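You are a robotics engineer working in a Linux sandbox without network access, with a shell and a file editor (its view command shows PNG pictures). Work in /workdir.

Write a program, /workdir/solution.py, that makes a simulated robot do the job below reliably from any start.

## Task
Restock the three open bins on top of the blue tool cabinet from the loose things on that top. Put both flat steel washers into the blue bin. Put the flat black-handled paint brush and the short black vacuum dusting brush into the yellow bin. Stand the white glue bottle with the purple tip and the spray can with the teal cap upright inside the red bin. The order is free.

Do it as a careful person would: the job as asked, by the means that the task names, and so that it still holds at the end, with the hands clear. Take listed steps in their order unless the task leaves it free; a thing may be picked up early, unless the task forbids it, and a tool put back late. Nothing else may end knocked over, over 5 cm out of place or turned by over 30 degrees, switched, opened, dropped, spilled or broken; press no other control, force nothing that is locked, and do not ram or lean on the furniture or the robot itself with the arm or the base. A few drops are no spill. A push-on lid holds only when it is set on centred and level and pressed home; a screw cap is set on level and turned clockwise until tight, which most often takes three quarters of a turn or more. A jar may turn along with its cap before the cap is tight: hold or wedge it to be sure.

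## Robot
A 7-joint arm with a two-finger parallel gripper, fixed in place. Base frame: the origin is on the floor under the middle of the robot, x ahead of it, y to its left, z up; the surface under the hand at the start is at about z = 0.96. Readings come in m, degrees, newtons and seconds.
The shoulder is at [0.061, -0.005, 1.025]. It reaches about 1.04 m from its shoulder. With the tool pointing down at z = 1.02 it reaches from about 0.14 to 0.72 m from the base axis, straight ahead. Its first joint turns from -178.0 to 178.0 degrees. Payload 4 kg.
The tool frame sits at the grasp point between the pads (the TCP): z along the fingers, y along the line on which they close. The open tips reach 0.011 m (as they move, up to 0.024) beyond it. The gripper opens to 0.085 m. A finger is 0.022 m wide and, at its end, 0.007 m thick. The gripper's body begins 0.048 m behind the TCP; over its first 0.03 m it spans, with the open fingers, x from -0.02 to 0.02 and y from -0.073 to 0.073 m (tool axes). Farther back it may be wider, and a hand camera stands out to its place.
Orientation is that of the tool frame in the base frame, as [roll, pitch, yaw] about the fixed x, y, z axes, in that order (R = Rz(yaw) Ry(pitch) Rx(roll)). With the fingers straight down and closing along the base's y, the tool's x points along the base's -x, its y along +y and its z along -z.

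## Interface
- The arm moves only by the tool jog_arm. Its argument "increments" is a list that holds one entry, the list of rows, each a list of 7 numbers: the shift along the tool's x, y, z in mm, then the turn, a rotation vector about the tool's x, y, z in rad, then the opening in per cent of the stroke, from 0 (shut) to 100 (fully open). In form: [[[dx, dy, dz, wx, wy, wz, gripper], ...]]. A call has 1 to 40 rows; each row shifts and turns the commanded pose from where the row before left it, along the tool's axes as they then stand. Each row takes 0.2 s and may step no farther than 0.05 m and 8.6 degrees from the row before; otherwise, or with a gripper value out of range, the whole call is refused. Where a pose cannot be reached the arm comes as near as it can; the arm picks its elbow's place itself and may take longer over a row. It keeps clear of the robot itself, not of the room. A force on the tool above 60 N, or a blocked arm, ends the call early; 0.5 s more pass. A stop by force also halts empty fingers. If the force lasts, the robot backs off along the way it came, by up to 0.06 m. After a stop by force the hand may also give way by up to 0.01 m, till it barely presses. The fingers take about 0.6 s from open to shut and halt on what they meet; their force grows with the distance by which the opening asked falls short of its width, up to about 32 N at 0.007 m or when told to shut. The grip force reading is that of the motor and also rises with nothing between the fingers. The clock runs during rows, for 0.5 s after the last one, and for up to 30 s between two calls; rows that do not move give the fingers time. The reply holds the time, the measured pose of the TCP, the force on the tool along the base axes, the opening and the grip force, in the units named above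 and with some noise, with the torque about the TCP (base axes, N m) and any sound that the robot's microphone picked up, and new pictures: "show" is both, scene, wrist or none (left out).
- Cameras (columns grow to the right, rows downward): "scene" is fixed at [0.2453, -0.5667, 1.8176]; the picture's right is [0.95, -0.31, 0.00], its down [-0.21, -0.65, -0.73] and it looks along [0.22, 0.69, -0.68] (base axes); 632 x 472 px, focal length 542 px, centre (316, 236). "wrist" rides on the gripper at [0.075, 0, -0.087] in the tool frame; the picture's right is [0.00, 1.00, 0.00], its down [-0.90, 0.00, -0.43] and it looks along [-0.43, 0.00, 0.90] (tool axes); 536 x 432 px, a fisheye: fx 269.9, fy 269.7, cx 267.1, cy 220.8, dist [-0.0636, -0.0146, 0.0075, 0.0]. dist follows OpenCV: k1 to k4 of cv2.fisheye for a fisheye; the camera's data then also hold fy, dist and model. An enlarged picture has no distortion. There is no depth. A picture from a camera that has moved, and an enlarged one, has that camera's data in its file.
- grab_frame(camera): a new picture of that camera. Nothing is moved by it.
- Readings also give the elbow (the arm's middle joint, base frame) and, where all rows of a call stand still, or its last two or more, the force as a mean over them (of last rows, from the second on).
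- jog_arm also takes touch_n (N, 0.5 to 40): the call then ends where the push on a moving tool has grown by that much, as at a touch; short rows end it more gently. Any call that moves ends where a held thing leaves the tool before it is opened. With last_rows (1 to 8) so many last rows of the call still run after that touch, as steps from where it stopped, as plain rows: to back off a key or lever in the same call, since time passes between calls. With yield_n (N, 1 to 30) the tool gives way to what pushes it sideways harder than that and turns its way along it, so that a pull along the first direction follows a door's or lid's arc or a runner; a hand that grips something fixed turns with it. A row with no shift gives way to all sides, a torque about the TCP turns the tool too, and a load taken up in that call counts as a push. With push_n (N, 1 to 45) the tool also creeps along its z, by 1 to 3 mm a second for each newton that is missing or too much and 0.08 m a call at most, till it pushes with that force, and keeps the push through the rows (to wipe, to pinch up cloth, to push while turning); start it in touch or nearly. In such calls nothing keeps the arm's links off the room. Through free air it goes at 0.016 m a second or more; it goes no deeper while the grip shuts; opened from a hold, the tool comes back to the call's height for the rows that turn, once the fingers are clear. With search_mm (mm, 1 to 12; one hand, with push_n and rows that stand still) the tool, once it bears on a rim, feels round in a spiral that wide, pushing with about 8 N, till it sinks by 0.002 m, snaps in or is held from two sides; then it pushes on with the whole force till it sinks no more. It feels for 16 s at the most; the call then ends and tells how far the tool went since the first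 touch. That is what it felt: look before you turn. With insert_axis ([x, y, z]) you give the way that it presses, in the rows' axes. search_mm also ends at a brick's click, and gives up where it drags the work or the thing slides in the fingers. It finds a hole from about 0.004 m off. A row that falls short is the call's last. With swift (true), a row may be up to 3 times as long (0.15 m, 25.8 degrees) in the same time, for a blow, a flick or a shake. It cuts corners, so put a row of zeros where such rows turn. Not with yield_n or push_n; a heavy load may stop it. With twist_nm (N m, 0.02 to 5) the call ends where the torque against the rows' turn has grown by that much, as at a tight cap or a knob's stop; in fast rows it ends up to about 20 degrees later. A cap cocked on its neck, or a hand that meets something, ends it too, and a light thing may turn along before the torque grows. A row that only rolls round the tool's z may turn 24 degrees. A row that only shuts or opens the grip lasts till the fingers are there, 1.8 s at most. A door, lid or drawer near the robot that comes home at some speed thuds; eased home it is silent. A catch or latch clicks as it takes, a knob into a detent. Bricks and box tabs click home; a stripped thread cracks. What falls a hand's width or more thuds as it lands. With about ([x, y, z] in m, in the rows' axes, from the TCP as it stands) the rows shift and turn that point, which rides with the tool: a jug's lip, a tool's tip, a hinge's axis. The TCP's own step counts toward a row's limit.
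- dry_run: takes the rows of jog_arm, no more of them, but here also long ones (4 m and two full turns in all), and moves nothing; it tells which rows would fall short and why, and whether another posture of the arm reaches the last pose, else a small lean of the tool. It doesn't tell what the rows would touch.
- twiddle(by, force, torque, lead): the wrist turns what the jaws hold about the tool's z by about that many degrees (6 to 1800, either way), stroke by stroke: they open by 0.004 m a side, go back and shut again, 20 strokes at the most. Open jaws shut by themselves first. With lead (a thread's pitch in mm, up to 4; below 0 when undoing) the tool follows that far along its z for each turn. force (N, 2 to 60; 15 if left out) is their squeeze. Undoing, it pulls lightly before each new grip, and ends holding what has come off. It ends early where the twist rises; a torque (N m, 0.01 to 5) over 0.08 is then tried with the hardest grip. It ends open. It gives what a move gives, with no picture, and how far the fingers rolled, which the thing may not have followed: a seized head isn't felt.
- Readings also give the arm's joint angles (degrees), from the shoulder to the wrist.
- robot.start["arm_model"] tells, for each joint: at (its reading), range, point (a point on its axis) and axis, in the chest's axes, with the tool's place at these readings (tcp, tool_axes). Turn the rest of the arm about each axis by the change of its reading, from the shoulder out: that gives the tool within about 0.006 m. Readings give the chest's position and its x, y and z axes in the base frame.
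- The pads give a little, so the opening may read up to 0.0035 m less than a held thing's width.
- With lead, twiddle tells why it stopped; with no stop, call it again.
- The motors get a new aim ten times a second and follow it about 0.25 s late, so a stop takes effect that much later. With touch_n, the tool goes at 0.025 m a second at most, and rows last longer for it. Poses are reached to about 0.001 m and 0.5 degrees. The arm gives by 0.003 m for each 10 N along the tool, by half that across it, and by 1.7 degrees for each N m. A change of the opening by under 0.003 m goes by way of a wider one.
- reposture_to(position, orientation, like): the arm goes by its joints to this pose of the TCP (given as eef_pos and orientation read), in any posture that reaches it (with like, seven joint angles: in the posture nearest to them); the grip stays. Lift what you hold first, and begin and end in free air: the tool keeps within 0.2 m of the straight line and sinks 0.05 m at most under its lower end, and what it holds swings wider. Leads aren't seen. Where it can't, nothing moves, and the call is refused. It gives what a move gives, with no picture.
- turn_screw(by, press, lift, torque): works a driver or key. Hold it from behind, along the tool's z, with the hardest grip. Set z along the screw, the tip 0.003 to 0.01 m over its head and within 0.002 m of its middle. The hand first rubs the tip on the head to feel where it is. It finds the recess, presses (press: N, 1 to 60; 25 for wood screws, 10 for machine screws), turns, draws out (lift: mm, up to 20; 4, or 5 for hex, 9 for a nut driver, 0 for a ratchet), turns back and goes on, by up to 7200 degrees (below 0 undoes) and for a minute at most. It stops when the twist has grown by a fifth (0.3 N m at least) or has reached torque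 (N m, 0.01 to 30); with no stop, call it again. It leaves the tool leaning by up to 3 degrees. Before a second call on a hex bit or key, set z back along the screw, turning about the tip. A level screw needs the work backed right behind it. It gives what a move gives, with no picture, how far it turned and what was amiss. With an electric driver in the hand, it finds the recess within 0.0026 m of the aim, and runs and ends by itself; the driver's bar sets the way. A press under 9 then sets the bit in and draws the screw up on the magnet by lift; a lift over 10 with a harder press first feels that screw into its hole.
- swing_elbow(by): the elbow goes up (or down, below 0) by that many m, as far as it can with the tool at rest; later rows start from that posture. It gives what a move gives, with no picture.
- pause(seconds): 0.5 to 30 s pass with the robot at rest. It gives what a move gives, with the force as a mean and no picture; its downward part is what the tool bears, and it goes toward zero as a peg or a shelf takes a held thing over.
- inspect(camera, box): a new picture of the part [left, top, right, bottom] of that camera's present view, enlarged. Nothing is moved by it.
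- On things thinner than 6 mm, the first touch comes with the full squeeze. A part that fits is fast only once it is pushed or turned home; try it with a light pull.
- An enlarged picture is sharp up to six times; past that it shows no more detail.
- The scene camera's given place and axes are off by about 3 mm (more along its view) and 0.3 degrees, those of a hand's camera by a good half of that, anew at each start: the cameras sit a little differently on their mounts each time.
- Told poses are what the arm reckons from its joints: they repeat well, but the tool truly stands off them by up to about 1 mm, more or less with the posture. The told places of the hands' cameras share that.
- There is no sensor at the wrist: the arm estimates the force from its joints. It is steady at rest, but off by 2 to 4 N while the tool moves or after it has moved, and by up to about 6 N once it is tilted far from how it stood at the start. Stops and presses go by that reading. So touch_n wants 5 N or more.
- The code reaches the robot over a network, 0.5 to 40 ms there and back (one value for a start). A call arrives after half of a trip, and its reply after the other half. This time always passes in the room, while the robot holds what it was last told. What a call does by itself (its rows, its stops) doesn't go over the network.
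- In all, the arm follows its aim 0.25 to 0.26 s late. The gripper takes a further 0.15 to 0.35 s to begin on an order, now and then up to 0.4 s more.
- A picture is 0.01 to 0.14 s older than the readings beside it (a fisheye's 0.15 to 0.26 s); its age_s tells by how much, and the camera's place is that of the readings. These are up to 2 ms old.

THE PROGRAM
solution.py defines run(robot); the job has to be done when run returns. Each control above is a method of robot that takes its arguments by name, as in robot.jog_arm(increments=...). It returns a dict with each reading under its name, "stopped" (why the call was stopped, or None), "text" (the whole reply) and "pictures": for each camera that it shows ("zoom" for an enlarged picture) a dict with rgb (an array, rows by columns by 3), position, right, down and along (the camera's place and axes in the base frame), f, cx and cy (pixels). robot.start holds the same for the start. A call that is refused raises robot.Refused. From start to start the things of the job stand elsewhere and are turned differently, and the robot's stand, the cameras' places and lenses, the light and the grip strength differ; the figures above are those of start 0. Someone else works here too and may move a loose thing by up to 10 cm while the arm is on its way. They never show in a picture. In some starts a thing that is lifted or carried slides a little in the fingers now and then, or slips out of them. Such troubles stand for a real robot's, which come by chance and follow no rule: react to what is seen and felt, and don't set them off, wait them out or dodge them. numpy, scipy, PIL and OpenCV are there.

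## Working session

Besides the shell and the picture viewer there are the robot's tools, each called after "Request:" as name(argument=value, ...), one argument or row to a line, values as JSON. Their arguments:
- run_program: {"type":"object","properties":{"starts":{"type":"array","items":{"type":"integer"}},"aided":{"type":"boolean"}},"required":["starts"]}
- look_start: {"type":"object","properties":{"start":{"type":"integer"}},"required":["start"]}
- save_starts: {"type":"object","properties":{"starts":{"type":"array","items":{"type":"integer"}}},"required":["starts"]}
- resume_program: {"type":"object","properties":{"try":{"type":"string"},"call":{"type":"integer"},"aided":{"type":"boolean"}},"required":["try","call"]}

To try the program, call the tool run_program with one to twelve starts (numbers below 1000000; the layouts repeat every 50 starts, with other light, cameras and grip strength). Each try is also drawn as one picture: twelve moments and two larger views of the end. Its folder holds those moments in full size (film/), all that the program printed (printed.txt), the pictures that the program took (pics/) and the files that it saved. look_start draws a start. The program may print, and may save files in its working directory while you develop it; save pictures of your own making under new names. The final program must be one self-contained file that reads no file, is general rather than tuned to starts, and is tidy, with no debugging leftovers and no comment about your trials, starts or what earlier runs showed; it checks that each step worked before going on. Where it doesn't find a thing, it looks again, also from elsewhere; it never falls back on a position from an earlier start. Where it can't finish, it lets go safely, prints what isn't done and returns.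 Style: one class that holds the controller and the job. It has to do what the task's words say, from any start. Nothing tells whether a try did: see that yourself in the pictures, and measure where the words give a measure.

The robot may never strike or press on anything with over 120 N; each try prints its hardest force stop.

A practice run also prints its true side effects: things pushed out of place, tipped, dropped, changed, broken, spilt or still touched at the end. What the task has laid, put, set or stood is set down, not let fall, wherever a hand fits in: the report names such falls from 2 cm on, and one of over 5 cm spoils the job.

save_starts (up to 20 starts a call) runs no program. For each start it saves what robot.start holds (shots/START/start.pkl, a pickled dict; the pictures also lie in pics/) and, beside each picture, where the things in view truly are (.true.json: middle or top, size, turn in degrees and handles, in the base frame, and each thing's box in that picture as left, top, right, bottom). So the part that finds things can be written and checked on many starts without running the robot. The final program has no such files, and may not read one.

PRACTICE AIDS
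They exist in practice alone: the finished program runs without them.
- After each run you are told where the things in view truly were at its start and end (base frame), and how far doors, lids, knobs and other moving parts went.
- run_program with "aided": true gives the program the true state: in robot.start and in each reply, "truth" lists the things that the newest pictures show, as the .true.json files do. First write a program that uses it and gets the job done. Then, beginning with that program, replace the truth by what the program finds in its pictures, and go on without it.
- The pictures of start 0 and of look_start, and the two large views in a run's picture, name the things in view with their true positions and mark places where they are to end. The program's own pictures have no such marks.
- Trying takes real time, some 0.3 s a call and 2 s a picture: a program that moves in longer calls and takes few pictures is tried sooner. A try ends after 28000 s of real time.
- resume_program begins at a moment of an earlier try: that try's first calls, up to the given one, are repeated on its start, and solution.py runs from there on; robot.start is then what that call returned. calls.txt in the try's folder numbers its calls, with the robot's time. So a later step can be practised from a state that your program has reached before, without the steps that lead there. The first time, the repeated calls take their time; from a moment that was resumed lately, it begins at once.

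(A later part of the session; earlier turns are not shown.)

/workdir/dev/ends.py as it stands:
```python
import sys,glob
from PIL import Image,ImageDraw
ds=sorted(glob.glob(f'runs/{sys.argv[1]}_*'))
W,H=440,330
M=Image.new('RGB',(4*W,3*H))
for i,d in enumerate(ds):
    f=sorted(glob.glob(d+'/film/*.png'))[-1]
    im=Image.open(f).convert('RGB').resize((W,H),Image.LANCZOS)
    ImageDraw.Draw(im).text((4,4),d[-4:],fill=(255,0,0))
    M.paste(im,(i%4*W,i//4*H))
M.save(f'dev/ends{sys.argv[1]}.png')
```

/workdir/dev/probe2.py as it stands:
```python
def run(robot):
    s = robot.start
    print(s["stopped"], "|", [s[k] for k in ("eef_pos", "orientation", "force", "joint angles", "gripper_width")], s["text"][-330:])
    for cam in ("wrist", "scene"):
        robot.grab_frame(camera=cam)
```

Request:
run_program(
  starts=[2108,2109,2110,2111,2112,2113,2114,2115,2116,2117,2118,2119],
)

```text
start 2108: the program ran to its end; ended at 623 s after 464 calls; force stops 0; side effects: washer was dropped, not set down; washer was let fall 7 cm into its place; picture: runs/089_start2108/film.png
truly, at the start (base frame, m): washer middle [0.459, 0.259, 0.961], turned -134.0 degrees; parts bin middle [0.757, 0.03, 1.022], turned -90.0 degrees; washer middle [0.586, -0.237, 0.961], turned -3.0 degrees; black-handled paint brush middle [0.546, 0.082, 0.966], turned -145.0 degrees; parts bin middle [0.757, 0.25, 1.022], turned -90.0 degrees; black dusting brush attachment middle [0.558, 0.252, 0.979], turned -87.0 degrees; glue bottle middle [0.555, -0.123, 1.047], turned -86.0 degrees; parts bin top [0.757, -0.19, 0.964], turned -90.0 degrees; contact cleaner can middle [0.511, -0.208, 1.041], turned -91.0 degrees; lid middle [0.511, -0.208, 1.113], turned -91.0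 degrees
truly, at the end (base frame, m): washer middle [0.731, 0.037, 0.965], turned -64.0 degrees; parts bin middle [0.759, 0.03, 1.022], turned -90.0 degrees; washer middle [0.785, -0.004, 0.965], turned -88.0 degrees; black-handled paint brush middle [0.739, 0.246, 0.97], turned -94.0 degrees; parts bin middle [0.757, 0.252, 1.022], turned -91.0 degrees; black dusting brush attachment middle [0.778, 0.269, 0.989], turned -64.0 degrees; glue bottle middle [0.696, -0.175, 1.051], turned -58.0 degrees; parts bin top [0.757, -0.19, 0.964], turned -90.0 degrees; contact cleaner can middle [0.804, -0.192, 1.045], turned -100.0 degrees; lid middle [0.804, -0.192, 1.117], turned -100.0 degrees; top tool cabinet drawer middle [0.558, 0.03, 0.841], slid to 0.0 (shut 0.0, open 0.375); parts bin middle [0.757, -0.19, 1.022], turned -90.0 degrees
truly, parts that move: top tool cabinet drawer slides from 0 (shut) to 375 (open) mm: 0 at the start, 0 to 0 on the way, 0 at the end
Looking again: the washer slipped out of the fingers.
Looking again: the washer slipped out of the fingers.
Looking again: the arm did not get where it was sent.
Looking again: the washer slipped out of the fingers.
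Looking again: the washer slipped out of the fingers.
The washer has fallen into the blue bin, or has shifted in it.

start 2109: the program ran to its end; ended at 516 s after 344 calls; force stops 0; side effects: none; picture: runs/089_start2109/film.png
truly, at the start (base frame, m): washer middle [0.406, 0.038, 0.961], turned -50.0 degrees; parts bin middle [0.657, 0.03, 1.022], turned -90.0 degrees; washer middle [0.371, -0.024, 0.961], turned 80.0 degrees; black-handled paint brush middle [0.456, 0.038, 0.966], turned -173.0 degrees; parts bin middle [0.657, 0.25, 1.022], turned -90.0 degrees; black dusting brush attachment middle [0.458, 0.252, 0.979], turned -87.0 degrees; glue bottle middle [0.457, -0.136, 1.047], turned -180.0 degrees; contact cleaner can middle [0.382, -0.224, 1.041], turned -93.0 degrees; lid middle [0.382, -0.224, 1.113], turned -93.0 degrees; top tool cabinet drawer middle [0.458, 0.03, 0.841], slid to 0.0 (shut 0.0, open 0.375)
truly, at the end (base frame, m): washer middle [0.686, 0.042, 0.965], turned -86.0 degrees; parts bin middle [0.657, 0.03, 1.022], turned -90.0 degrees; washer middle [0.612, 0.033, 0.965], turned 173.0 degrees; black-handled paint brush middle [0.634, 0.257, 0.97], turned -68.0 degrees; parts bin middle [0.657, 0.25, 1.022], turned -90.0 degrees; black dusting brush attachment middle [0.7, 0.26, 0.99], turned -105.0 degrees; glue bottle middle [0.603, -0.173, 1.051], turned -177.0 degrees; contact cleaner can middle [0.704, -0.185, 1.045], turned -100.0 degrees; lid middle [0.704, -0.185, 1.117], turned -100.0 degrees; top tool cabinet drawer middle [0.458, 0.03, 0.841], slid to 0.0 (shut 0.0, open 0.375); parts bin middle [0.659, -0.189, 1.022], turned -91.0 degrees
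truly, parts that move: top tool cabinet drawer slides from 0 (shut) to 375 (open) mm: 0 at the start, 0 to 0 on the way, 0 at the end; second tool cabinet drawer slides from 0 (shut) to 375 (open) mm: 0 at the start, 0 to 0 on the way, 0 at the end; third tool cabinet drawer slides from 0 (shut) to 375 (open) mm: 0 at the start, 0 to 0 on the way, 0 at the end
Looking again: the glue bottle slipped out of the fingers.
Looking again: the glue bottle slipped out of the fingers.

start 2110: the program ran to its end; ended at 396 s after 258 calls; force stops 0; side effects: none; picture: runs/089_start2110/film.png
truly, at the start (base frame, m): washer middle [0.413, 0.052, 0.961], turned 107.0 degrees; parts bin middle [0.707, 0.03, 1.022], turned -90.0 degrees; washer middle [0.45, -0.153, 0.961], turned -118.0 degrees; black-handled paint brush middle [0.581, 0.15, 0.966], turned -90.0 degrees; parts bin middle [0.707, 0.25, 1.022], turned -90.0 degrees; black dusting brush attachment middle [0.508, 0.252, 0.979], turned -87.0 degrees; glue bottle middle [0.456, -0.063, 1.047], turned 148.0 degrees; contact cleaner can middle [0.49, -0.254, 1.041], turned 62.0 degrees; lid middle [0.49, -0.254, 1.113], turned 62.0 degrees
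truly, at the end (base frame, m): washer middle [0.651, 0.031, 0.965], turned 140.0 degrees; parts bin middle [0.707, 0.03, 1.022], turned -90.0 degrees; washer middle [0.737, -0.002, 0.965], turned -68.0 degrees; black-handled paint brush middle [0.699, 0.25, 0.97], turned -90.0 degrees; parts bin middle [0.707, 0.25, 1.022], turned -90.0 degrees; black dusting brush attachment middle [0.688, 0.269, 0.995], turned -49.0 degrees; glue bottle middle [0.624, -0.159, 1.051], turned -170.0 degrees; contact cleaner can middle [0.724, -0.182, 1.045], turned 81.0 degrees; lid middle [0.724, -0.182, 1.117], turned 81.0 degrees; parts bin middle [0.676, -0.178, 1.022], turned -96.0 degrees; top tool cabinet drawer middle [0.508, 0.03, 0.841], slid to 0.0 (shut 0.0, open 0.375)
truly, parts that move: top tool cabinet drawer slides from 0 (shut) to 375 (open) mm: 0 at the start, 0 to 0 on the way, 0 at the end; second tool cabinet drawer slides from 0 (shut) to 375 (open) mm: 0 at the start, 0 to 0 on the way, 0 at the end; third tool cabinet drawer slides from 0 (shut) to 375 (open) mm: 0 at the start, 0 to 0 on the way, 0 at the end

start 2111: the program ran to its end; ended at 375 s after 242 calls; force stops 0; side effects: none; picture: runs/089_start2111/film.png
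truly, at the start (base frame, m): washer middle [0.547, 0.251, 0.961], turned 38.0 degrees; parts bin middle [0.707, 0.08, 1.022], turned -90.0 degrees; washer middle [0.468, 0.15, 0.961], turned 21.0 degrees; black-handled paint brush middle [0.581, 0.2, 0.966], turned -90.0 degrees; parts bin middle [0.707, 0.3, 1.022], turned -90.0 degrees; black dusting brush attachment middle [0.508, 0.302, 0.979], turned -87.0 degrees; glue bottle middle [0.429, 0.049, 1.047], turned 35.0 degrees; parts bin top [0.657, -0.158, 0.964], turned 85.0 degrees; contact cleaner can middle [0.432, -0.218, 1.041], turned 112.0 degrees; lid middle [0.432, -0.218, 1.113], turned 112.0 degrees; parts bin middle [0.657, -0.158, 1.022], turned 85.0 degrees
truly, at the end (base frame, m): washer middle [0.739, 0.09, 0.965], turned 54.0 degrees; parts bin middle [0.707, 0.08, 1.022], turned -90.0 degrees; washer middle [0.651, 0.077, 0.965], turned 77.0 degrees; black-handled paint brush middle [0.696, 0.3, 0.97], turned -90.0 degrees; parts bin middle [0.707, 0.3, 1.022], turned -90.0 degrees; black dusting brush attachment middle [0.675, 0.318, 0.995], turned -48.0 degrees; glue bottle middle [0.609, -0.141, 1.051], turned 86.0 degrees; contact cleaner can middle [0.71, -0.161, 1.045], turned 126.0 degrees; lid middle [0.71, -0.161, 1.117], turned 126.0 degrees; parts bin middle [0.657, -0.158, 1.022], turned 85.0 degrees; toothbrush middle [0.705, 0.258, 0.972], turned 0.0 degrees; top tool cabinet drawer middle [0.508, 0.08, 0.841], slid to 0.0 (shut 0.0, open 0.375)
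truly, parts that move: top tool cabinet drawer slides from 0 (shut) to 375 (open) mm: 0 at the start, 0 to 0 on the way, 0 at the end; second tool cabinet drawer slides from 0 (shut) to 375 (open) mm: 0 at the start, 0 to 0 on the way, 0 at the end; third tool cabinet drawer slides from 0 (shut) to 375 (open) mm: 0 at the start, 0 to 0 on the way, 0 at the end

start 2112: the program ran to its end; ended at 342 s after 218 calls; force stops 0; side effects: none; picture: runs/089_start2112/film.png
truly, at the start (base frame, m): washer middle [0.54, -0.038, 0.961], turned -173.0 degrees; parts bin middle [0.707, 0.08, 1.022], turned -90.0 degrees; washer middle [0.435, 0.167, 0.961], turned 160.0 degrees; black-handled paint brush middle [0.535, 0.145, 0.966], turned 174.0 degrees; parts bin middle [0.707, 0.3, 1.022], turned -90.0 degrees; black dusting brush attachment middle [0.508, 0.302, 0.979], turned -87.0 degrees; glue bottle middle [0.438, -0.061, 1.047], turned -87.0 degrees; parts bin top [0.707, -0.14, 0.964], turned -90.0 degrees; contact cleaner can middle [0.463, -0.205, 1.041], turned 87.0 degrees; lid middle [0.463, -0.205, 1.113], turned 87.0 degrees; parts bin middle [0.707, -0.14, 1.022], turned -90.0 degrees
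truly, at the end (base frame, m): washer middle [0.739, 0.069, 0.965], turned 146.0 degrees; parts bin middle [0.707, 0.08, 1.022], turned -90.0 degrees; washer middle [0.667, 0.048, 0.965], turned 73.0 degrees; black-handled paint brush middle [0.706, 0.329, 0.97], turned -91.0 degrees; parts bin middle [0.707, 0.298, 1.022], turned -89.0 degrees; black dusting brush attachment middle [0.669, 0.289, 0.983], turned -85.0 degrees; glue bottle middle [0.651, -0.123, 1.051], turned -78.0 degrees; parts bin top [0.707, -0.14, 0.964], turned -90.0 degrees; contact cleaner can middle [0.757, -0.137, 1.045], turned 97.0 degrees; lid middle [0.757, -0.137, 1.117], turned 97.0 degrees; top tool cabinet drawer middle [0.508, 0.08, 0.841], slid to 0.0 (shut 0.0, open 0.375); parts bin middle [0.707, -0.14, 1.022], turned -90.0 degrees
truly, parts that move: top tool cabinet drawer slides from 0 (shut) to 375 (open) mm: 0 at the start, 0 to 0 on the way, 0 at the end

start 2113: the program ran to its end; ended at 392 s after 249 calls; force stops 0; side effects: none; picture: runs/089_start2113/film.png
truly, at the start (base frame, m): washer middle [0.549, -0.114, 0.961], turned 113.0 degrees; parts bin middle [0.7, 0.007, 1.022], turned 87.0 degrees; washer middle [0.452, -0.097, 0.961], turned -120.0 degrees; black-handled paint brush middle [0.479, 0.003, 0.966], turned -49.0 degrees; parts bin middle [0.707, 0.2, 1.022], turned -90.0 degrees; black dusting brush attachment middle [0.508, 0.202, 0.979], turned -87.0 degrees; glue bottle middle [0.493, -0.158, 1.047], turned 69.0 degrees; parts bin top [0.663, -0.224, 0.964], turned 96.0 degrees; contact cleaner can middle [0.431, -0.295, 1.041], turned -49.0 degrees; lid middle [0.431, -0.295, 1.113], turned -49.0 degrees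; parts bin middle [0.663, -0.224, 1.022], turned 96.0 degrees
truly, at the end (base frame, m): washer middle [0.69, 0.047, 0.965], turned -61.0 degrees; parts bin middle [0.7, 0.007, 1.022], turned 87.0 degrees; washer middle [0.728, -0.006, 0.965], turned -76.0 degrees; black-handled paint brush middle [0.694, 0.21, 0.97], turned -69.0 degrees; parts bin middle [0.707, 0.2, 1.022], turned -90.0 degrees; black dusting brush attachment middle [0.743, 0.203, 0.993], turned -51.0 degrees; glue bottle middle [0.61, -0.216, 1.051], turned 64.0 degrees; contact cleaner can middle [0.711, -0.219, 1.045], turned -33.0 degrees; lid middle [0.711, -0.219, 1.117], turned -33.0 degrees; parts bin middle [0.663, -0.224, 1.022], turned 95.0 degrees; toothbrush middle [0.705, 0.158, 0.972], turned 0.0 degrees; top tool cabinet drawer middle [0.508, -0.02, 0.841], slid to 0.0 (shut 0.0, open 0.375)
truly, parts that move: top tool cabinet drawer slides from 0 (shut) to 375 (open) mm: 0 at the start, 0 to 0 on the way, 0 at the end

start 2114: the program ran to its end; ended at 476 s after 304 calls; force stops 0; side effects: none; picture: runs/089_start2114/film.png
truly, at the start (base frame, m): washer middle [0.405, 0.1, 0.961], turned -92.0 degrees; parts bin middle [0.657, 0.03, 1.022], turned -90.0 degrees; washer middle [0.42, 0.045, 0.961], turned 92.0 degrees; black-handled paint brush middle [0.498, 0.042, 0.966], turned -178.0 degrees; parts bin middle [0.657, 0.25, 1.022], turned -90.0 degrees; black dusting brush attachment middle [0.458, 0.252, 0.979], turned -87.0 degrees; glue bottle middle [0.484, -0.115, 1.047], turned -12.0 degrees; contact cleaner can middle [0.447, -0.251, 1.041], turned -13.0 degrees
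truly, at the end (base frame, m): washer middle [0.63, 0.022, 0.965], turned -135.0 degrees; parts bin middle [0.657, 0.03, 1.022], turned -90.0 degrees; washer middle [0.687, 0.043, 0.965], turned -112.0 degrees; black-handled paint brush middle [0.64, 0.263, 0.97], turned -68.0 degrees; parts bin middle [0.657, 0.25, 1.022], turned -90.0 degrees; black dusting brush attachment middle [0.644, 0.255, 0.994], turned -50.0 degrees; glue bottle middle [0.602, -0.176, 1.051], turned 19.0 degrees; contact cleaner can middle [0.702, -0.194, 1.045], turned -49.0 degrees; lid middle [0.702, -0.194, 1.117], turned -49.0 degrees; top tool cabinet drawer middle [0.458, 0.03, 0.841], slid to 0.0 (shut 0.0, open 0.375); parts bin middle [0.657, -0.19, 1.022], turned -90.0 degrees
truly, parts that move: top tool cabinet drawer slides from 0 (shut) to 375 (open) mm: 0 at the start, 0 to 0 on the way, 0 at the end; second tool cabinet drawer slides from 0 (shut) to 375 (open) mm: 0 at the start, 0 to 0 on the way, 0 at the end; third tool cabinet drawer slides from 0 (shut) to 375 (open) mm: 0 at the start, 0 to 0 on the way, 0 at the end
Looking again: the spray can slipped out of the fingers.

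start 2115: the program ran to its end; ended at 479 s after 322 calls; force stops 0; side effects: none; picture: runs/089_start2115/film.png
truly, at the start (base frame, m): washer middle [0.474, 0.038, 0.961], turned -22.0 degrees; parts bin middle [0.741, 0.029, 1.022], turned 4.0 degrees; washer middle [0.621, -0.083, 0.961], turned 14.0 degrees; black-handled paint brush middle [0.592, 0.036, 0.966], turned -180.0 degrees; parts bin middle [0.757, 0.25, 1.022], turned -90.0 degrees; black dusting brush attachment middle [0.558, 0.252, 0.979], turned -87.0 degrees; glue bottle middle [0.57, -0.126, 1.047], turned 174.0 degrees; contact cleaner can middle [0.568, -0.215, 1.041], turned -122.0 degrees; lid middle [0.568, -0.215, 1.113], turned -122.0 degrees
truly, at the end (base frame, m): washer middle [0.787, 0.048, 0.965], turned -18.0 degrees; parts bin middle [0.741, 0.029, 1.022], turned 4.0 degrees; washer middle [0.746, -0.013, 0.965], turned -22.0 degrees; black-handled paint brush middle [0.745, 0.245, 0.97], turned 91.0 degrees; parts bin middle [0.757, 0.25, 1.022], turned -90.0 degrees; black dusting brush attachment middle [0.752, 0.272, 0.987], turned -111.0 degrees; glue bottle middle [0.701, -0.174, 1.051], turned -176.0 degrees; contact cleaner can middle [0.803, -0.189, 1.045], turned -151.0 degrees; lid middle [0.803, -0.189, 1.117], turned -151.0 degrees; top tool cabinet drawer middle [0.558, 0.03, 0.841], slid to 0.0 (shut 0.0, open 0.375); toothbrush middle [0.755, 0.208, 0.972], turned 0.0 degrees; parts bin middle [0.757, -0.19, 1.022], turned -90.0 degrees
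truly, parts that move: top tool cabinet drawer slides from 0 (shut) to 375 (open) mm: 0 at the start, 0 to 0 on the way, 0 at the end; second tool cabinet drawer slides from 0 (shut) to 375 (open) mm: 0 at the start, 0 to 0 on the way, 0 at the end; third tool cabinet drawer slides from 0 (shut) to 375 (open) mm: 0 at the start, 0 to 0 on the way, 0 at the end
Looking again: the arm did not get where it was sent.
Looking again: the washer slipped out of the fingers.

start 2116: the program ran to its end; ended at 399 s after 260 calls; force stops 0; side effects: none; picture: runs/089_start2116/film.png
truly, at the start (base frame, m): washer middle [0.39, 0.111, 0.961], turned -123.0 degrees; parts bin middle [0.657, 0.08, 1.022], turned -90.0 degrees; washer middle [0.383, 0.238, 0.961], turned -70.0 degrees; black-handled paint brush middle [0.471, 0.169, 0.966], turned 173.0 degrees; parts bin middle [0.657, 0.3, 1.022], turned -90.0 degrees; black dusting brush attachment middle [0.458, 0.302, 0.979], turned -87.0 degrees; glue bottle middle [0.425, -0.034, 1.047], turned 12.0 degrees; parts bin top [0.627, -0.138, 0.964], turned 84.0 degrees; contact cleaner can middle [0.396, -0.194, 1.041], turned -21.0 degrees; lid middle [0.396, -0.194, 1.113], turned -21.0 degrees
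truly, at the end (base frame, m): washer middle [0.629, 0.047, 0.965], turned 148.0 degrees; parts bin middle [0.657, 0.08, 1.022], turned -90.0 degrees; washer middle [0.684, 0.102, 0.965], turned 90.0 degrees; black-handled paint brush middle [0.648, 0.301, 0.97], turned 90.0 degrees; parts bin middle [0.657, 0.3, 1.022], turned -90.0 degrees; black dusting brush attachment middle [0.688, 0.318, 0.993], turned -54.0 degrees; glue bottle middle [0.578, -0.118, 1.051], turned 36.0 degrees; parts bin top [0.627, -0.138, 0.964], turned 84.0 degrees; contact cleaner can middle [0.68, -0.142, 1.045], turned -30.0 degrees; lid middle [0.68, -0.142, 1.117], turned -30.0 degrees; parts bin middle [0.627, -0.138, 1.022], turned 84.0 degrees; top tool cabinet drawer middle [0.458, 0.08, 0.841], slid to 0.0 (shut 0.0, open 0.375)
truly, parts that move: top tool cabinet drawer slides from 0 (shut) to 375 (open) mm: 0 at the start, 0 to 0 on the way, 0 at the end; second tool cabinet drawer slides from 0 (shut) to 375 (open) mm: 0 at the start, 0 to 0 on the way, 0 at the end; third tool cabinet drawer slides from 0 (shut) to 375 (open) mm: 0 at the start, 0 to 0 on the way, 0 at the end

start 2117: the program ran to its end; ended at 482 s after 327 calls; force stops 0; side effects: none; picture: runs/089_start2117/film.png
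truly, at the start (base frame, m): washer middle [0.446, -0.037, 0.961], turned -160.0 degrees; parts bin middle [0.707, 0.08, 1.022], turned -90.0 degrees; washer middle [0.432, -0.097, 0.961], turned -124.0 degrees; black-handled paint brush middle [0.422, 0.171, 0.966], turned -174.0 degrees; parts bin middle [0.707, 0.3, 1.022], turned -90.0 degrees; black dusting brush attachment middle [0.508, 0.302, 0.979], turned -87.0 degrees; glue bottle middle [0.541, 0.091, 1.047], turned 77.0 degrees; contact cleaner can middle [0.437, -0.208, 1.041], turned 59.0 degrees; lid middle [0.437, -0.208, 1.113], turned 59.0 degrees; parts bin middle [0.672, -0.123, 1.022], turned 105.0 degrees
truly, at the end (base frame, m): washer middle [0.662, 0.091, 0.965], turned -128.0 degrees; parts bin middle [0.707, 0.08, 1.022], turned -90.0 degrees; washer middle [0.734, 0.108, 0.965], turned 48.0 degrees; black-handled paint brush middle [0.691, 0.298, 0.97], turned -90.0 degrees; parts bin middle [0.707, 0.3, 1.022], turned -90.0 degrees; black dusting brush attachment middle [0.687, 0.318, 0.994], turned -50.0 degrees; glue bottle middle [0.621, -0.121, 1.051], turned 21.0 degrees; contact cleaner can middle [0.72, -0.115, 1.045], turned 48.0 degrees; lid middle [0.72, -0.115, 1.117], turned 48.0 degrees; parts bin middle [0.672, -0.123, 1.022], turned 105.0 degrees; top tool cabinet drawer middle [0.508, 0.08, 0.841], slid to 0.0 (shut 0.0, open 0.375); toothbrush middle [0.705, 0.258, 0.972], turned 0.0 degrees
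truly, parts that move: top tool cabinet drawer slides from 0 (shut) to 375 (open) mm: 0 at the start, 0 to 0 on the way, 0 at the end; second tool cabinet drawer slides from 0 (shut) to 375 (open) mm: 0 at the start, 0 to 0 on the way, 0 at the end; third tool cabinet drawer slides from 0 (shut) to 375 (open) mm: 0 at the start, 0 to 0 on the way, 0 at the end
Looking again: the washer slipped out of the fingers.
Looking again: the washer slipped out of the fingers.

start 2118: the program ran to its end; ended at 372 s after 240 calls; force stops 0; side effects: none; picture: runs/089_start2118/film.png
truly, at the start (base frame, m): washer middle [0.472, 0.126, 0.961], turned -127.0 degrees; parts bin middle [0.707, 0.03, 1.022], turned -90.0 degrees; washer middle [0.436, 0.088, 0.961], turned 128.0 degrees; black-handled paint brush middle [0.541, 0.091, 0.966], turned -175.0 degrees; parts bin middle [0.707, 0.25, 1.022], turned -90.0 degrees; black dusting brush attachment middle [0.508, 0.252, 0.979], turned -87.0 degrees; glue bottle middle [0.424, -0.021, 1.047], turned 111.0 degrees; parts bin top [0.665, -0.165, 0.964], turned 88.0 degrees; contact cleaner can middle [0.464, -0.259, 1.041], turned 56.0 degrees; lid middle [0.464, -0.259, 1.113], turned 56.0 degrees; parts bin middle [0.665, -0.165, 1.022], turned 88.0 degrees
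truly, at the end (base frame, m): washer middle [0.658, 0.032, 0.965], turned -179.0 degrees; parts bin middle [0.707, 0.03, 1.022], turned -90.0 degrees; washer middle [0.736, 0.02, 0.965], turned 105.0 degrees; black-handled paint brush middle [0.689, 0.265, 0.97], turned -70.0 degrees; parts bin middle [0.707, 0.25, 1.022], turned -90.0 degrees; black dusting brush attachment middle [0.726, 0.264, 0.989], turned -115.0 degrees; glue bottle middle [0.615, -0.148, 1.051], turned 103.0 degrees; parts bin top [0.665, -0.165, 0.964], turned 88.0 degrees; contact cleaner can middle [0.716, -0.169, 1.045], turned 45.0 degrees; lid middle [0.716, -0.169, 1.117], turned 45.0 degrees; parts bin middle [0.665, -0.165, 1.022], turned 88.0 degrees; top tool cabinet drawer middle [0.508, 0.03, 0.841], slid to 0.0 (shut 0.0, open 0.375)
truly, parts that move: top tool cabinet drawer slides from 0 (shut) to 375 (open) mm: 0 at the start, 0 to 0 on the way, 0 at the end

start 2119: the program ran to its end; ended at 376 s after 230 calls; force stops 0; side effects: none; picture: runs/089_start2119/film.png
truly, at the start (base frame, m): washer middle [0.562, -0.036, 0.961], turned -125.0 degrees; parts bin middle [0.657, 0.08, 1.022], turned -90.0 degrees; washer middle [0.452, 0.148, 0.961], turned -131.0 degrees; black-handled paint brush middle [0.531, 0.2, 0.966], turned -90.0 degrees; parts bin middle [0.657, 0.3, 1.022], turned -90.0 degrees; black dusting brush attachment middle [0.458, 0.302, 0.979], turned -87.0 degrees; glue bottle middle [0.459, -0.053, 1.047], turned -125.0 degrees; parts bin top [0.657, -0.14, 0.964], turned -90.0 degrees; contact cleaner can middle [0.481, -0.164, 1.041], turned -153.0 degrees; lid middle [0.481, -0.164, 1.113], turned -153.0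 degrees; parts bin middle [0.657, -0.14, 1.022], turned -90.0 degrees
truly, at the end (base frame, m): washer middle [0.621, 0.079, 0.965], turned -149.0 degrees; parts bin middle [0.657, 0.08, 1.022], turned -90.0 degrees; washer middle [0.685, 0.044, 0.965], turned 42.0 degrees; black-handled paint brush middle [0.658, 0.299, 0.97], turned -89.0 degrees; parts bin middle [0.657, 0.3, 1.022], turned -90.0 degrees; black dusting brush attachment middle [0.642, 0.319, 0.994], turned -51.0 degrees; glue bottle middle [0.601, -0.125, 1.051], turned -178.0 degrees; contact cleaner can middle [0.705, -0.138, 1.045], turned -150.0 degrees; lid middle [0.705, -0.138, 1.117], turned -150.0 degrees; top tool cabinet drawer middle [0.458, 0.08, 0.841], slid to 0.0 (shut 0.0, open 0.375); toothbrush middle [0.655, 0.258, 0.972], turned 0.0 degrees; parts bin middle [0.657, -0.14, 1.022], turned -90.0 degrees
truly, parts that move: top tool cabinet drawer slides from 0 (shut) to 375 (open) mm: 0 at the start, 0 to 0 on the way, 0 at the end; second tool cabinet drawer slides from 0 (shut) to 375 (open) mm: 0 at the start, 0 to 0 on the way, 0 at the end; third tool cabinet drawer slides from 0 (shut) to 375 (open) mm: 0 at the start, 0 to 0 on the way, 0 at the end
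```

```bash
cd /workdir && python3 dev/ends.py 089; awk '{printf "%s:%s:%s ", $1,$2,substr($4,1,1)}' runs/089_start2115/calls.txt | cut -c1200-4200
```

```text
170.3:g 117:172.9:j 118:174.0:j 119:176.2:j 120:184.7:j 121:187.6:j 122:187.7:g 123:187.7:g 124:187.8:g 125:191.8:j 126:194.2:j 127:199.3:j 128:201.2:j 129:205.0:j 130:206.7:j 131:208.5:j 132:208.5:g 133:208.5:g 134:208.6:i 135:211.1:j 136:211.2:g 137:211.2:g 138:211.5:i 139:217.4:j 140:219.8:j 141:219.8:g 142:219.9:g 143:219.9:g 144:223.7:j 145:223.7:g 146:223.8:g 147:225.3:j 148:227.4:j 149:237.6:j 150:238.7:j 151:238.7:g 152:238.8:g 153:238.8:g 154:242.1:j 155:244.1:j 156:249.2:j 157:250.4:j 158:252.3:j 159:253.9:j 160:257.8:j 161:260.4:j 162:261.9:j 163:261.9:g 164:262.0:g 165:262.0:i 166:265.6:j 167:265.7:g 168:265.7:g 169:266.0:i 170:276.0:j 171:278.0:j 172:278.0:g 173:281.4:j 174:284.2:j 175:287.1:j 176:288.9:j 177:289.9:j 178:291.2:j 179:293.1:j 180:295.3:j 181:295.3:g 182:295.4:i 183:297.0:j 184:297.0:g 185:297.0:i 186:298.6:j 187:298.6:g 188:298.7:i 189:300.3:j 190:300.3:g 191:300.4:i 192:301.9:j 193:302.0:g 194:302.0:i 195:302.1:g 196:307.9:j 197:308.0:g 198:308.0:g 199:308.1:i 200:310.8:j 201:310.8:g 202:310.9:g 203:310.9:i 204:313.6:j 205:313.7:g 206:313.7:g 207:313.8:i 208:317.3:j 209:317.4:g 210:317.4:g 211:317.6:i 212:321.3:j 213:326.9:j 214:326.9:g 215:327.0:g 216:327.0:g 217:330.4:j 218:330.5:g 219:330.5:g 220:333.1:j 221:334.3:j 222:336.2:j 223:338.1:j 224:345.1:j 225:351.6:j 226:351.6:g 227:351.7:g 228:351.7:g 229:354.1:j 230:356.4:j 231:358.5:j 232:359.9:r 233:360.0:g 234:360.0:i 235:361.6:j 236:361.6:g 237:361.7:i 238:363.3:j 239:363.3:g 240:363.4:i 241:364.9:j 242:365.0:g 243:365.0:i 244:366.6:j 245:366.6:g 246:366.7:i 247:366.7:g 248:371.7:j 249:371.8:g 250:371.8:g 251:371.9:i 252:374.4:j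 253:374.4:g 254:374.5:g 255:374.5:i 256:377.0:j 257:377.1:g 258:377.1:g 259:377.2:i 260:380.0:j 261:380.1:g 262:380.1:g 263:380.3:i 264:383.9:j 265:389.3:j 266:389.3:g 267:389.4:g 268:389.4:g 269:392.8:j 270:392.8:g 271:392.9:g 272:395.2:j 273:396.3:j 274:398.2:j 275:399.8:j 276:405.3:j 277:409.3:j 278:409.3:g 279:409.3:g 280:409.4:g 281:413.1:j 282:414.9:j 283:420.1:j 284:421.6:j 285:425.3:j 286:427.9:j 287:429.8:j 288:429.8:g 289:429.9:g 290:429.9:i 291:432.6:j 292:432.6:g 293:432.7:g 294:432.9:i 295:436.4:j 296:438.4:j 297:438.4:g 298:438.5:g 299:438.6:g 300:442.0:j 301:442.0:g 302:442.0:g 303:444.4:j 304:445.5:j 305:447.5:j 306:448.8:j 307:454.7:j 308:456.4:j 309:456.4:g 310:456.5:g 311:456.5:g 312:460.2:j 313:462.1:j 314:466.8:j 315:468.8:j 316:472.5:j 317:474.3:j 318:476.2:j 319:476.2:g 320:476.2:g 321:476.3:i 322:478.6:j 
```

View /workdir/dev/ends089.png

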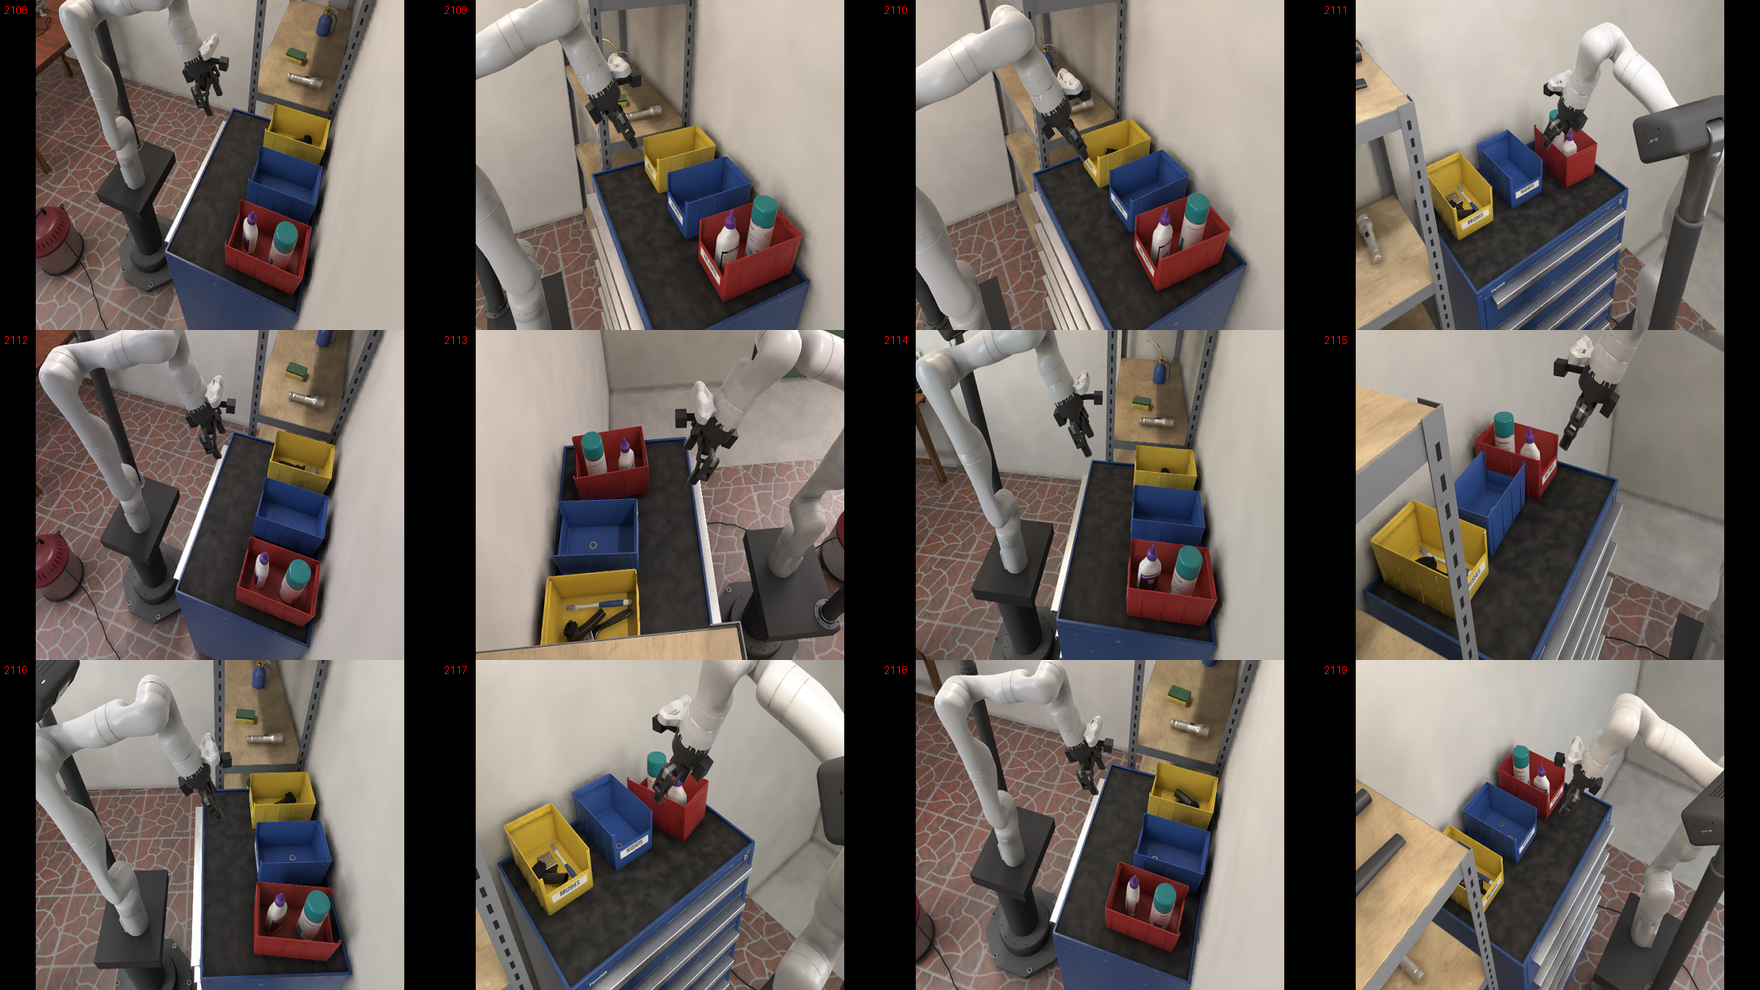

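```bash
cd /workdir && cp dev/probe2.py solution.py; ls runs/089_start2109/pics | grep scene.png | tr '\n' ' '
```

```text
000_scene.png 004_scene.png 022_scene.png 026_scene.png 030_scene.png 034_scene.png 038_scene.png 041_scene.png 043_scene.png 046_scene.png 054_scene.png 056_scene.png 071_scene.png 075_scene.png 079_scene.png 081_scene.png 084_scene.png 108_scene.png 112_scene.png 116_scene.png 120_scene.png 124_scene.png 127_scene.png 139_scene.png 142_scene.png 144_scene.png 147_scene.png 153_scene.png 155_scene.png 175_scene.png 179_scene.png 183_scene.png 187_scene.png 191_scene.png 194_scene.png 196_scene.png 199_scene.png 205_scene.png 207_scene.png 217_scene.png 221_scene.png 225_scene.png 227_scene.png 230_scene.png 236_scene.png 238_scene.png 249_scene.png 253_scene.png 257_scene.png 259_scene.png 262_scene.png 267_scene.png 269_scene.png 281_scene.png 285_scene.png 289_scene.png 291_scene.png 294_scene.png 299_scene.png 303_scene.png 307_scene.png 309_scene.png 312_scene.png 319_scene.png 321_scene.png 330_scene.png 334_scene.png 338_scene.png 342_scene.png 344_scene.png 347_scene.png 354_scene.png 356_scene.png 365_scene.png 
```

Request:
resume_program(
  try="089_start2115",
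  call=178,
)

```text
start 2115: the program ran to its end; ended at 291 s after 2 calls; force stops 0; side effects: washer was dropped, not set down; washer was let fall 5 cm into its place; picture: runs/090_start2115/film.png
truly, at the start (base frame, m): washer middle [0.474, 0.038, 0.961], turned -22.0 degrees; parts bin middle [0.741, 0.029, 1.022], turned 4.0 degrees; washer middle [0.621, -0.083, 0.961], turned 14.0 degrees; black-handled paint brush middle [0.592, 0.036, 0.966], turned -180.0 degrees; parts bin middle [0.757, 0.25, 1.022], turned -90.0 degrees; black dusting brush attachment middle [0.558, 0.252, 0.979], turned -87.0 degrees; glue bottle middle [0.57, -0.126, 1.047], turned 174.0 degrees; contact cleaner can middle [0.568, -0.215, 1.041], turned -122.0 degrees; lid middle [0.568, -0.215, 1.113], turned -122.0 degrees
truly, at the end (base frame, m): washer middle [0.474, 0.038, 0.961], turned -22.0 degrees; parts bin middle [0.741, 0.029, 1.022], turned 4.0 degrees; washer middle [0.561, -0.082, 0.961], turned 18.0 degrees; black-handled paint brush middle [0.745, 0.245, 0.97], turned 91.0 degrees; parts bin middle [0.757, 0.25, 1.022], turned -90.0 degrees; black dusting brush attachment middle [0.752, 0.272, 0.987], turned -111.0 degrees; glue bottle middle [0.701, -0.174, 1.051], turned -176.0 degrees; contact cleaner can middle [0.803, -0.189, 1.045], turned -151.0 degrees; parts bin middle [0.757, -0.19, 1.022], turned -90.0 degrees; lid middle [0.803, -0.189, 1.117], turned -151.0 degrees; top tool cabinet drawer middle [0.558, 0.03, 0.841], slid to 0.0 (shut 0.0, open 0.375); toothbrush middle [0.755, 0.208, 0.972], turned 0.0 degrees; second tool cabinet drawer middle [0.558, 0.03, 0.694], slid to 0.0 (shut 0.0, open 0.375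)
truly, parts that move: top tool cabinet drawer slides from 0 (shut) to 375 (open) mm: 0 at the start, 0 to 0 on the way, 0 at the end; second tool cabinet drawer slides from 0 (shut) to 375 (open) mm: 0 at the start, 0 to 0 on the way, 0 at the end; third tool cabinet drawer slides from 0 (shut) to 375 (open) mm: 0 at the start, 0 to 0 on the way, 0 at the end
None | [[0.5611, -0.0835, 1.0868], [-179.3, -24.4, -2.2], [-1.4, -0.4, -0.3], [2.2, 10.3, 18.1, 93.0, -11.3, 53.9, 17.6], 0.002] -0.2]
wrist_torque: [0.28, -0.2, 0.03]
gripper_width: 0.002
finger_force: 0.1
joint angles: [2.2, 10.3, 18.1, 93.0, -11.3, 53.9, 17.6]
elbow: [0.1371, -0.003, 1.438]
joints allow a turn about the tool's z of: [230.0, -160.0]
chest position: [0.0001, -0.0001, 1.0248]
chest axes: [[1.0, 0.0, 0.0], [0.0, 1.0, 0.0], [0.0, 0.0, 1.0]]
```

```bash
cd /workdir && cp dev/final_v8.py solution.py && cmp solution.py runs/089_start2119/solution.py && echo same
```

```text
same
```

```bash
cd /workdir && cmp solution.py dev/final_v8.py && echo identical && python3 -m py_compile solution.py && echo compiles && grep -nE "open\(|pickle|truth|imwrite|\.save\(" solution.py; wc -l solution.py
```

```text
identical
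compiles
1550 solution.py
```

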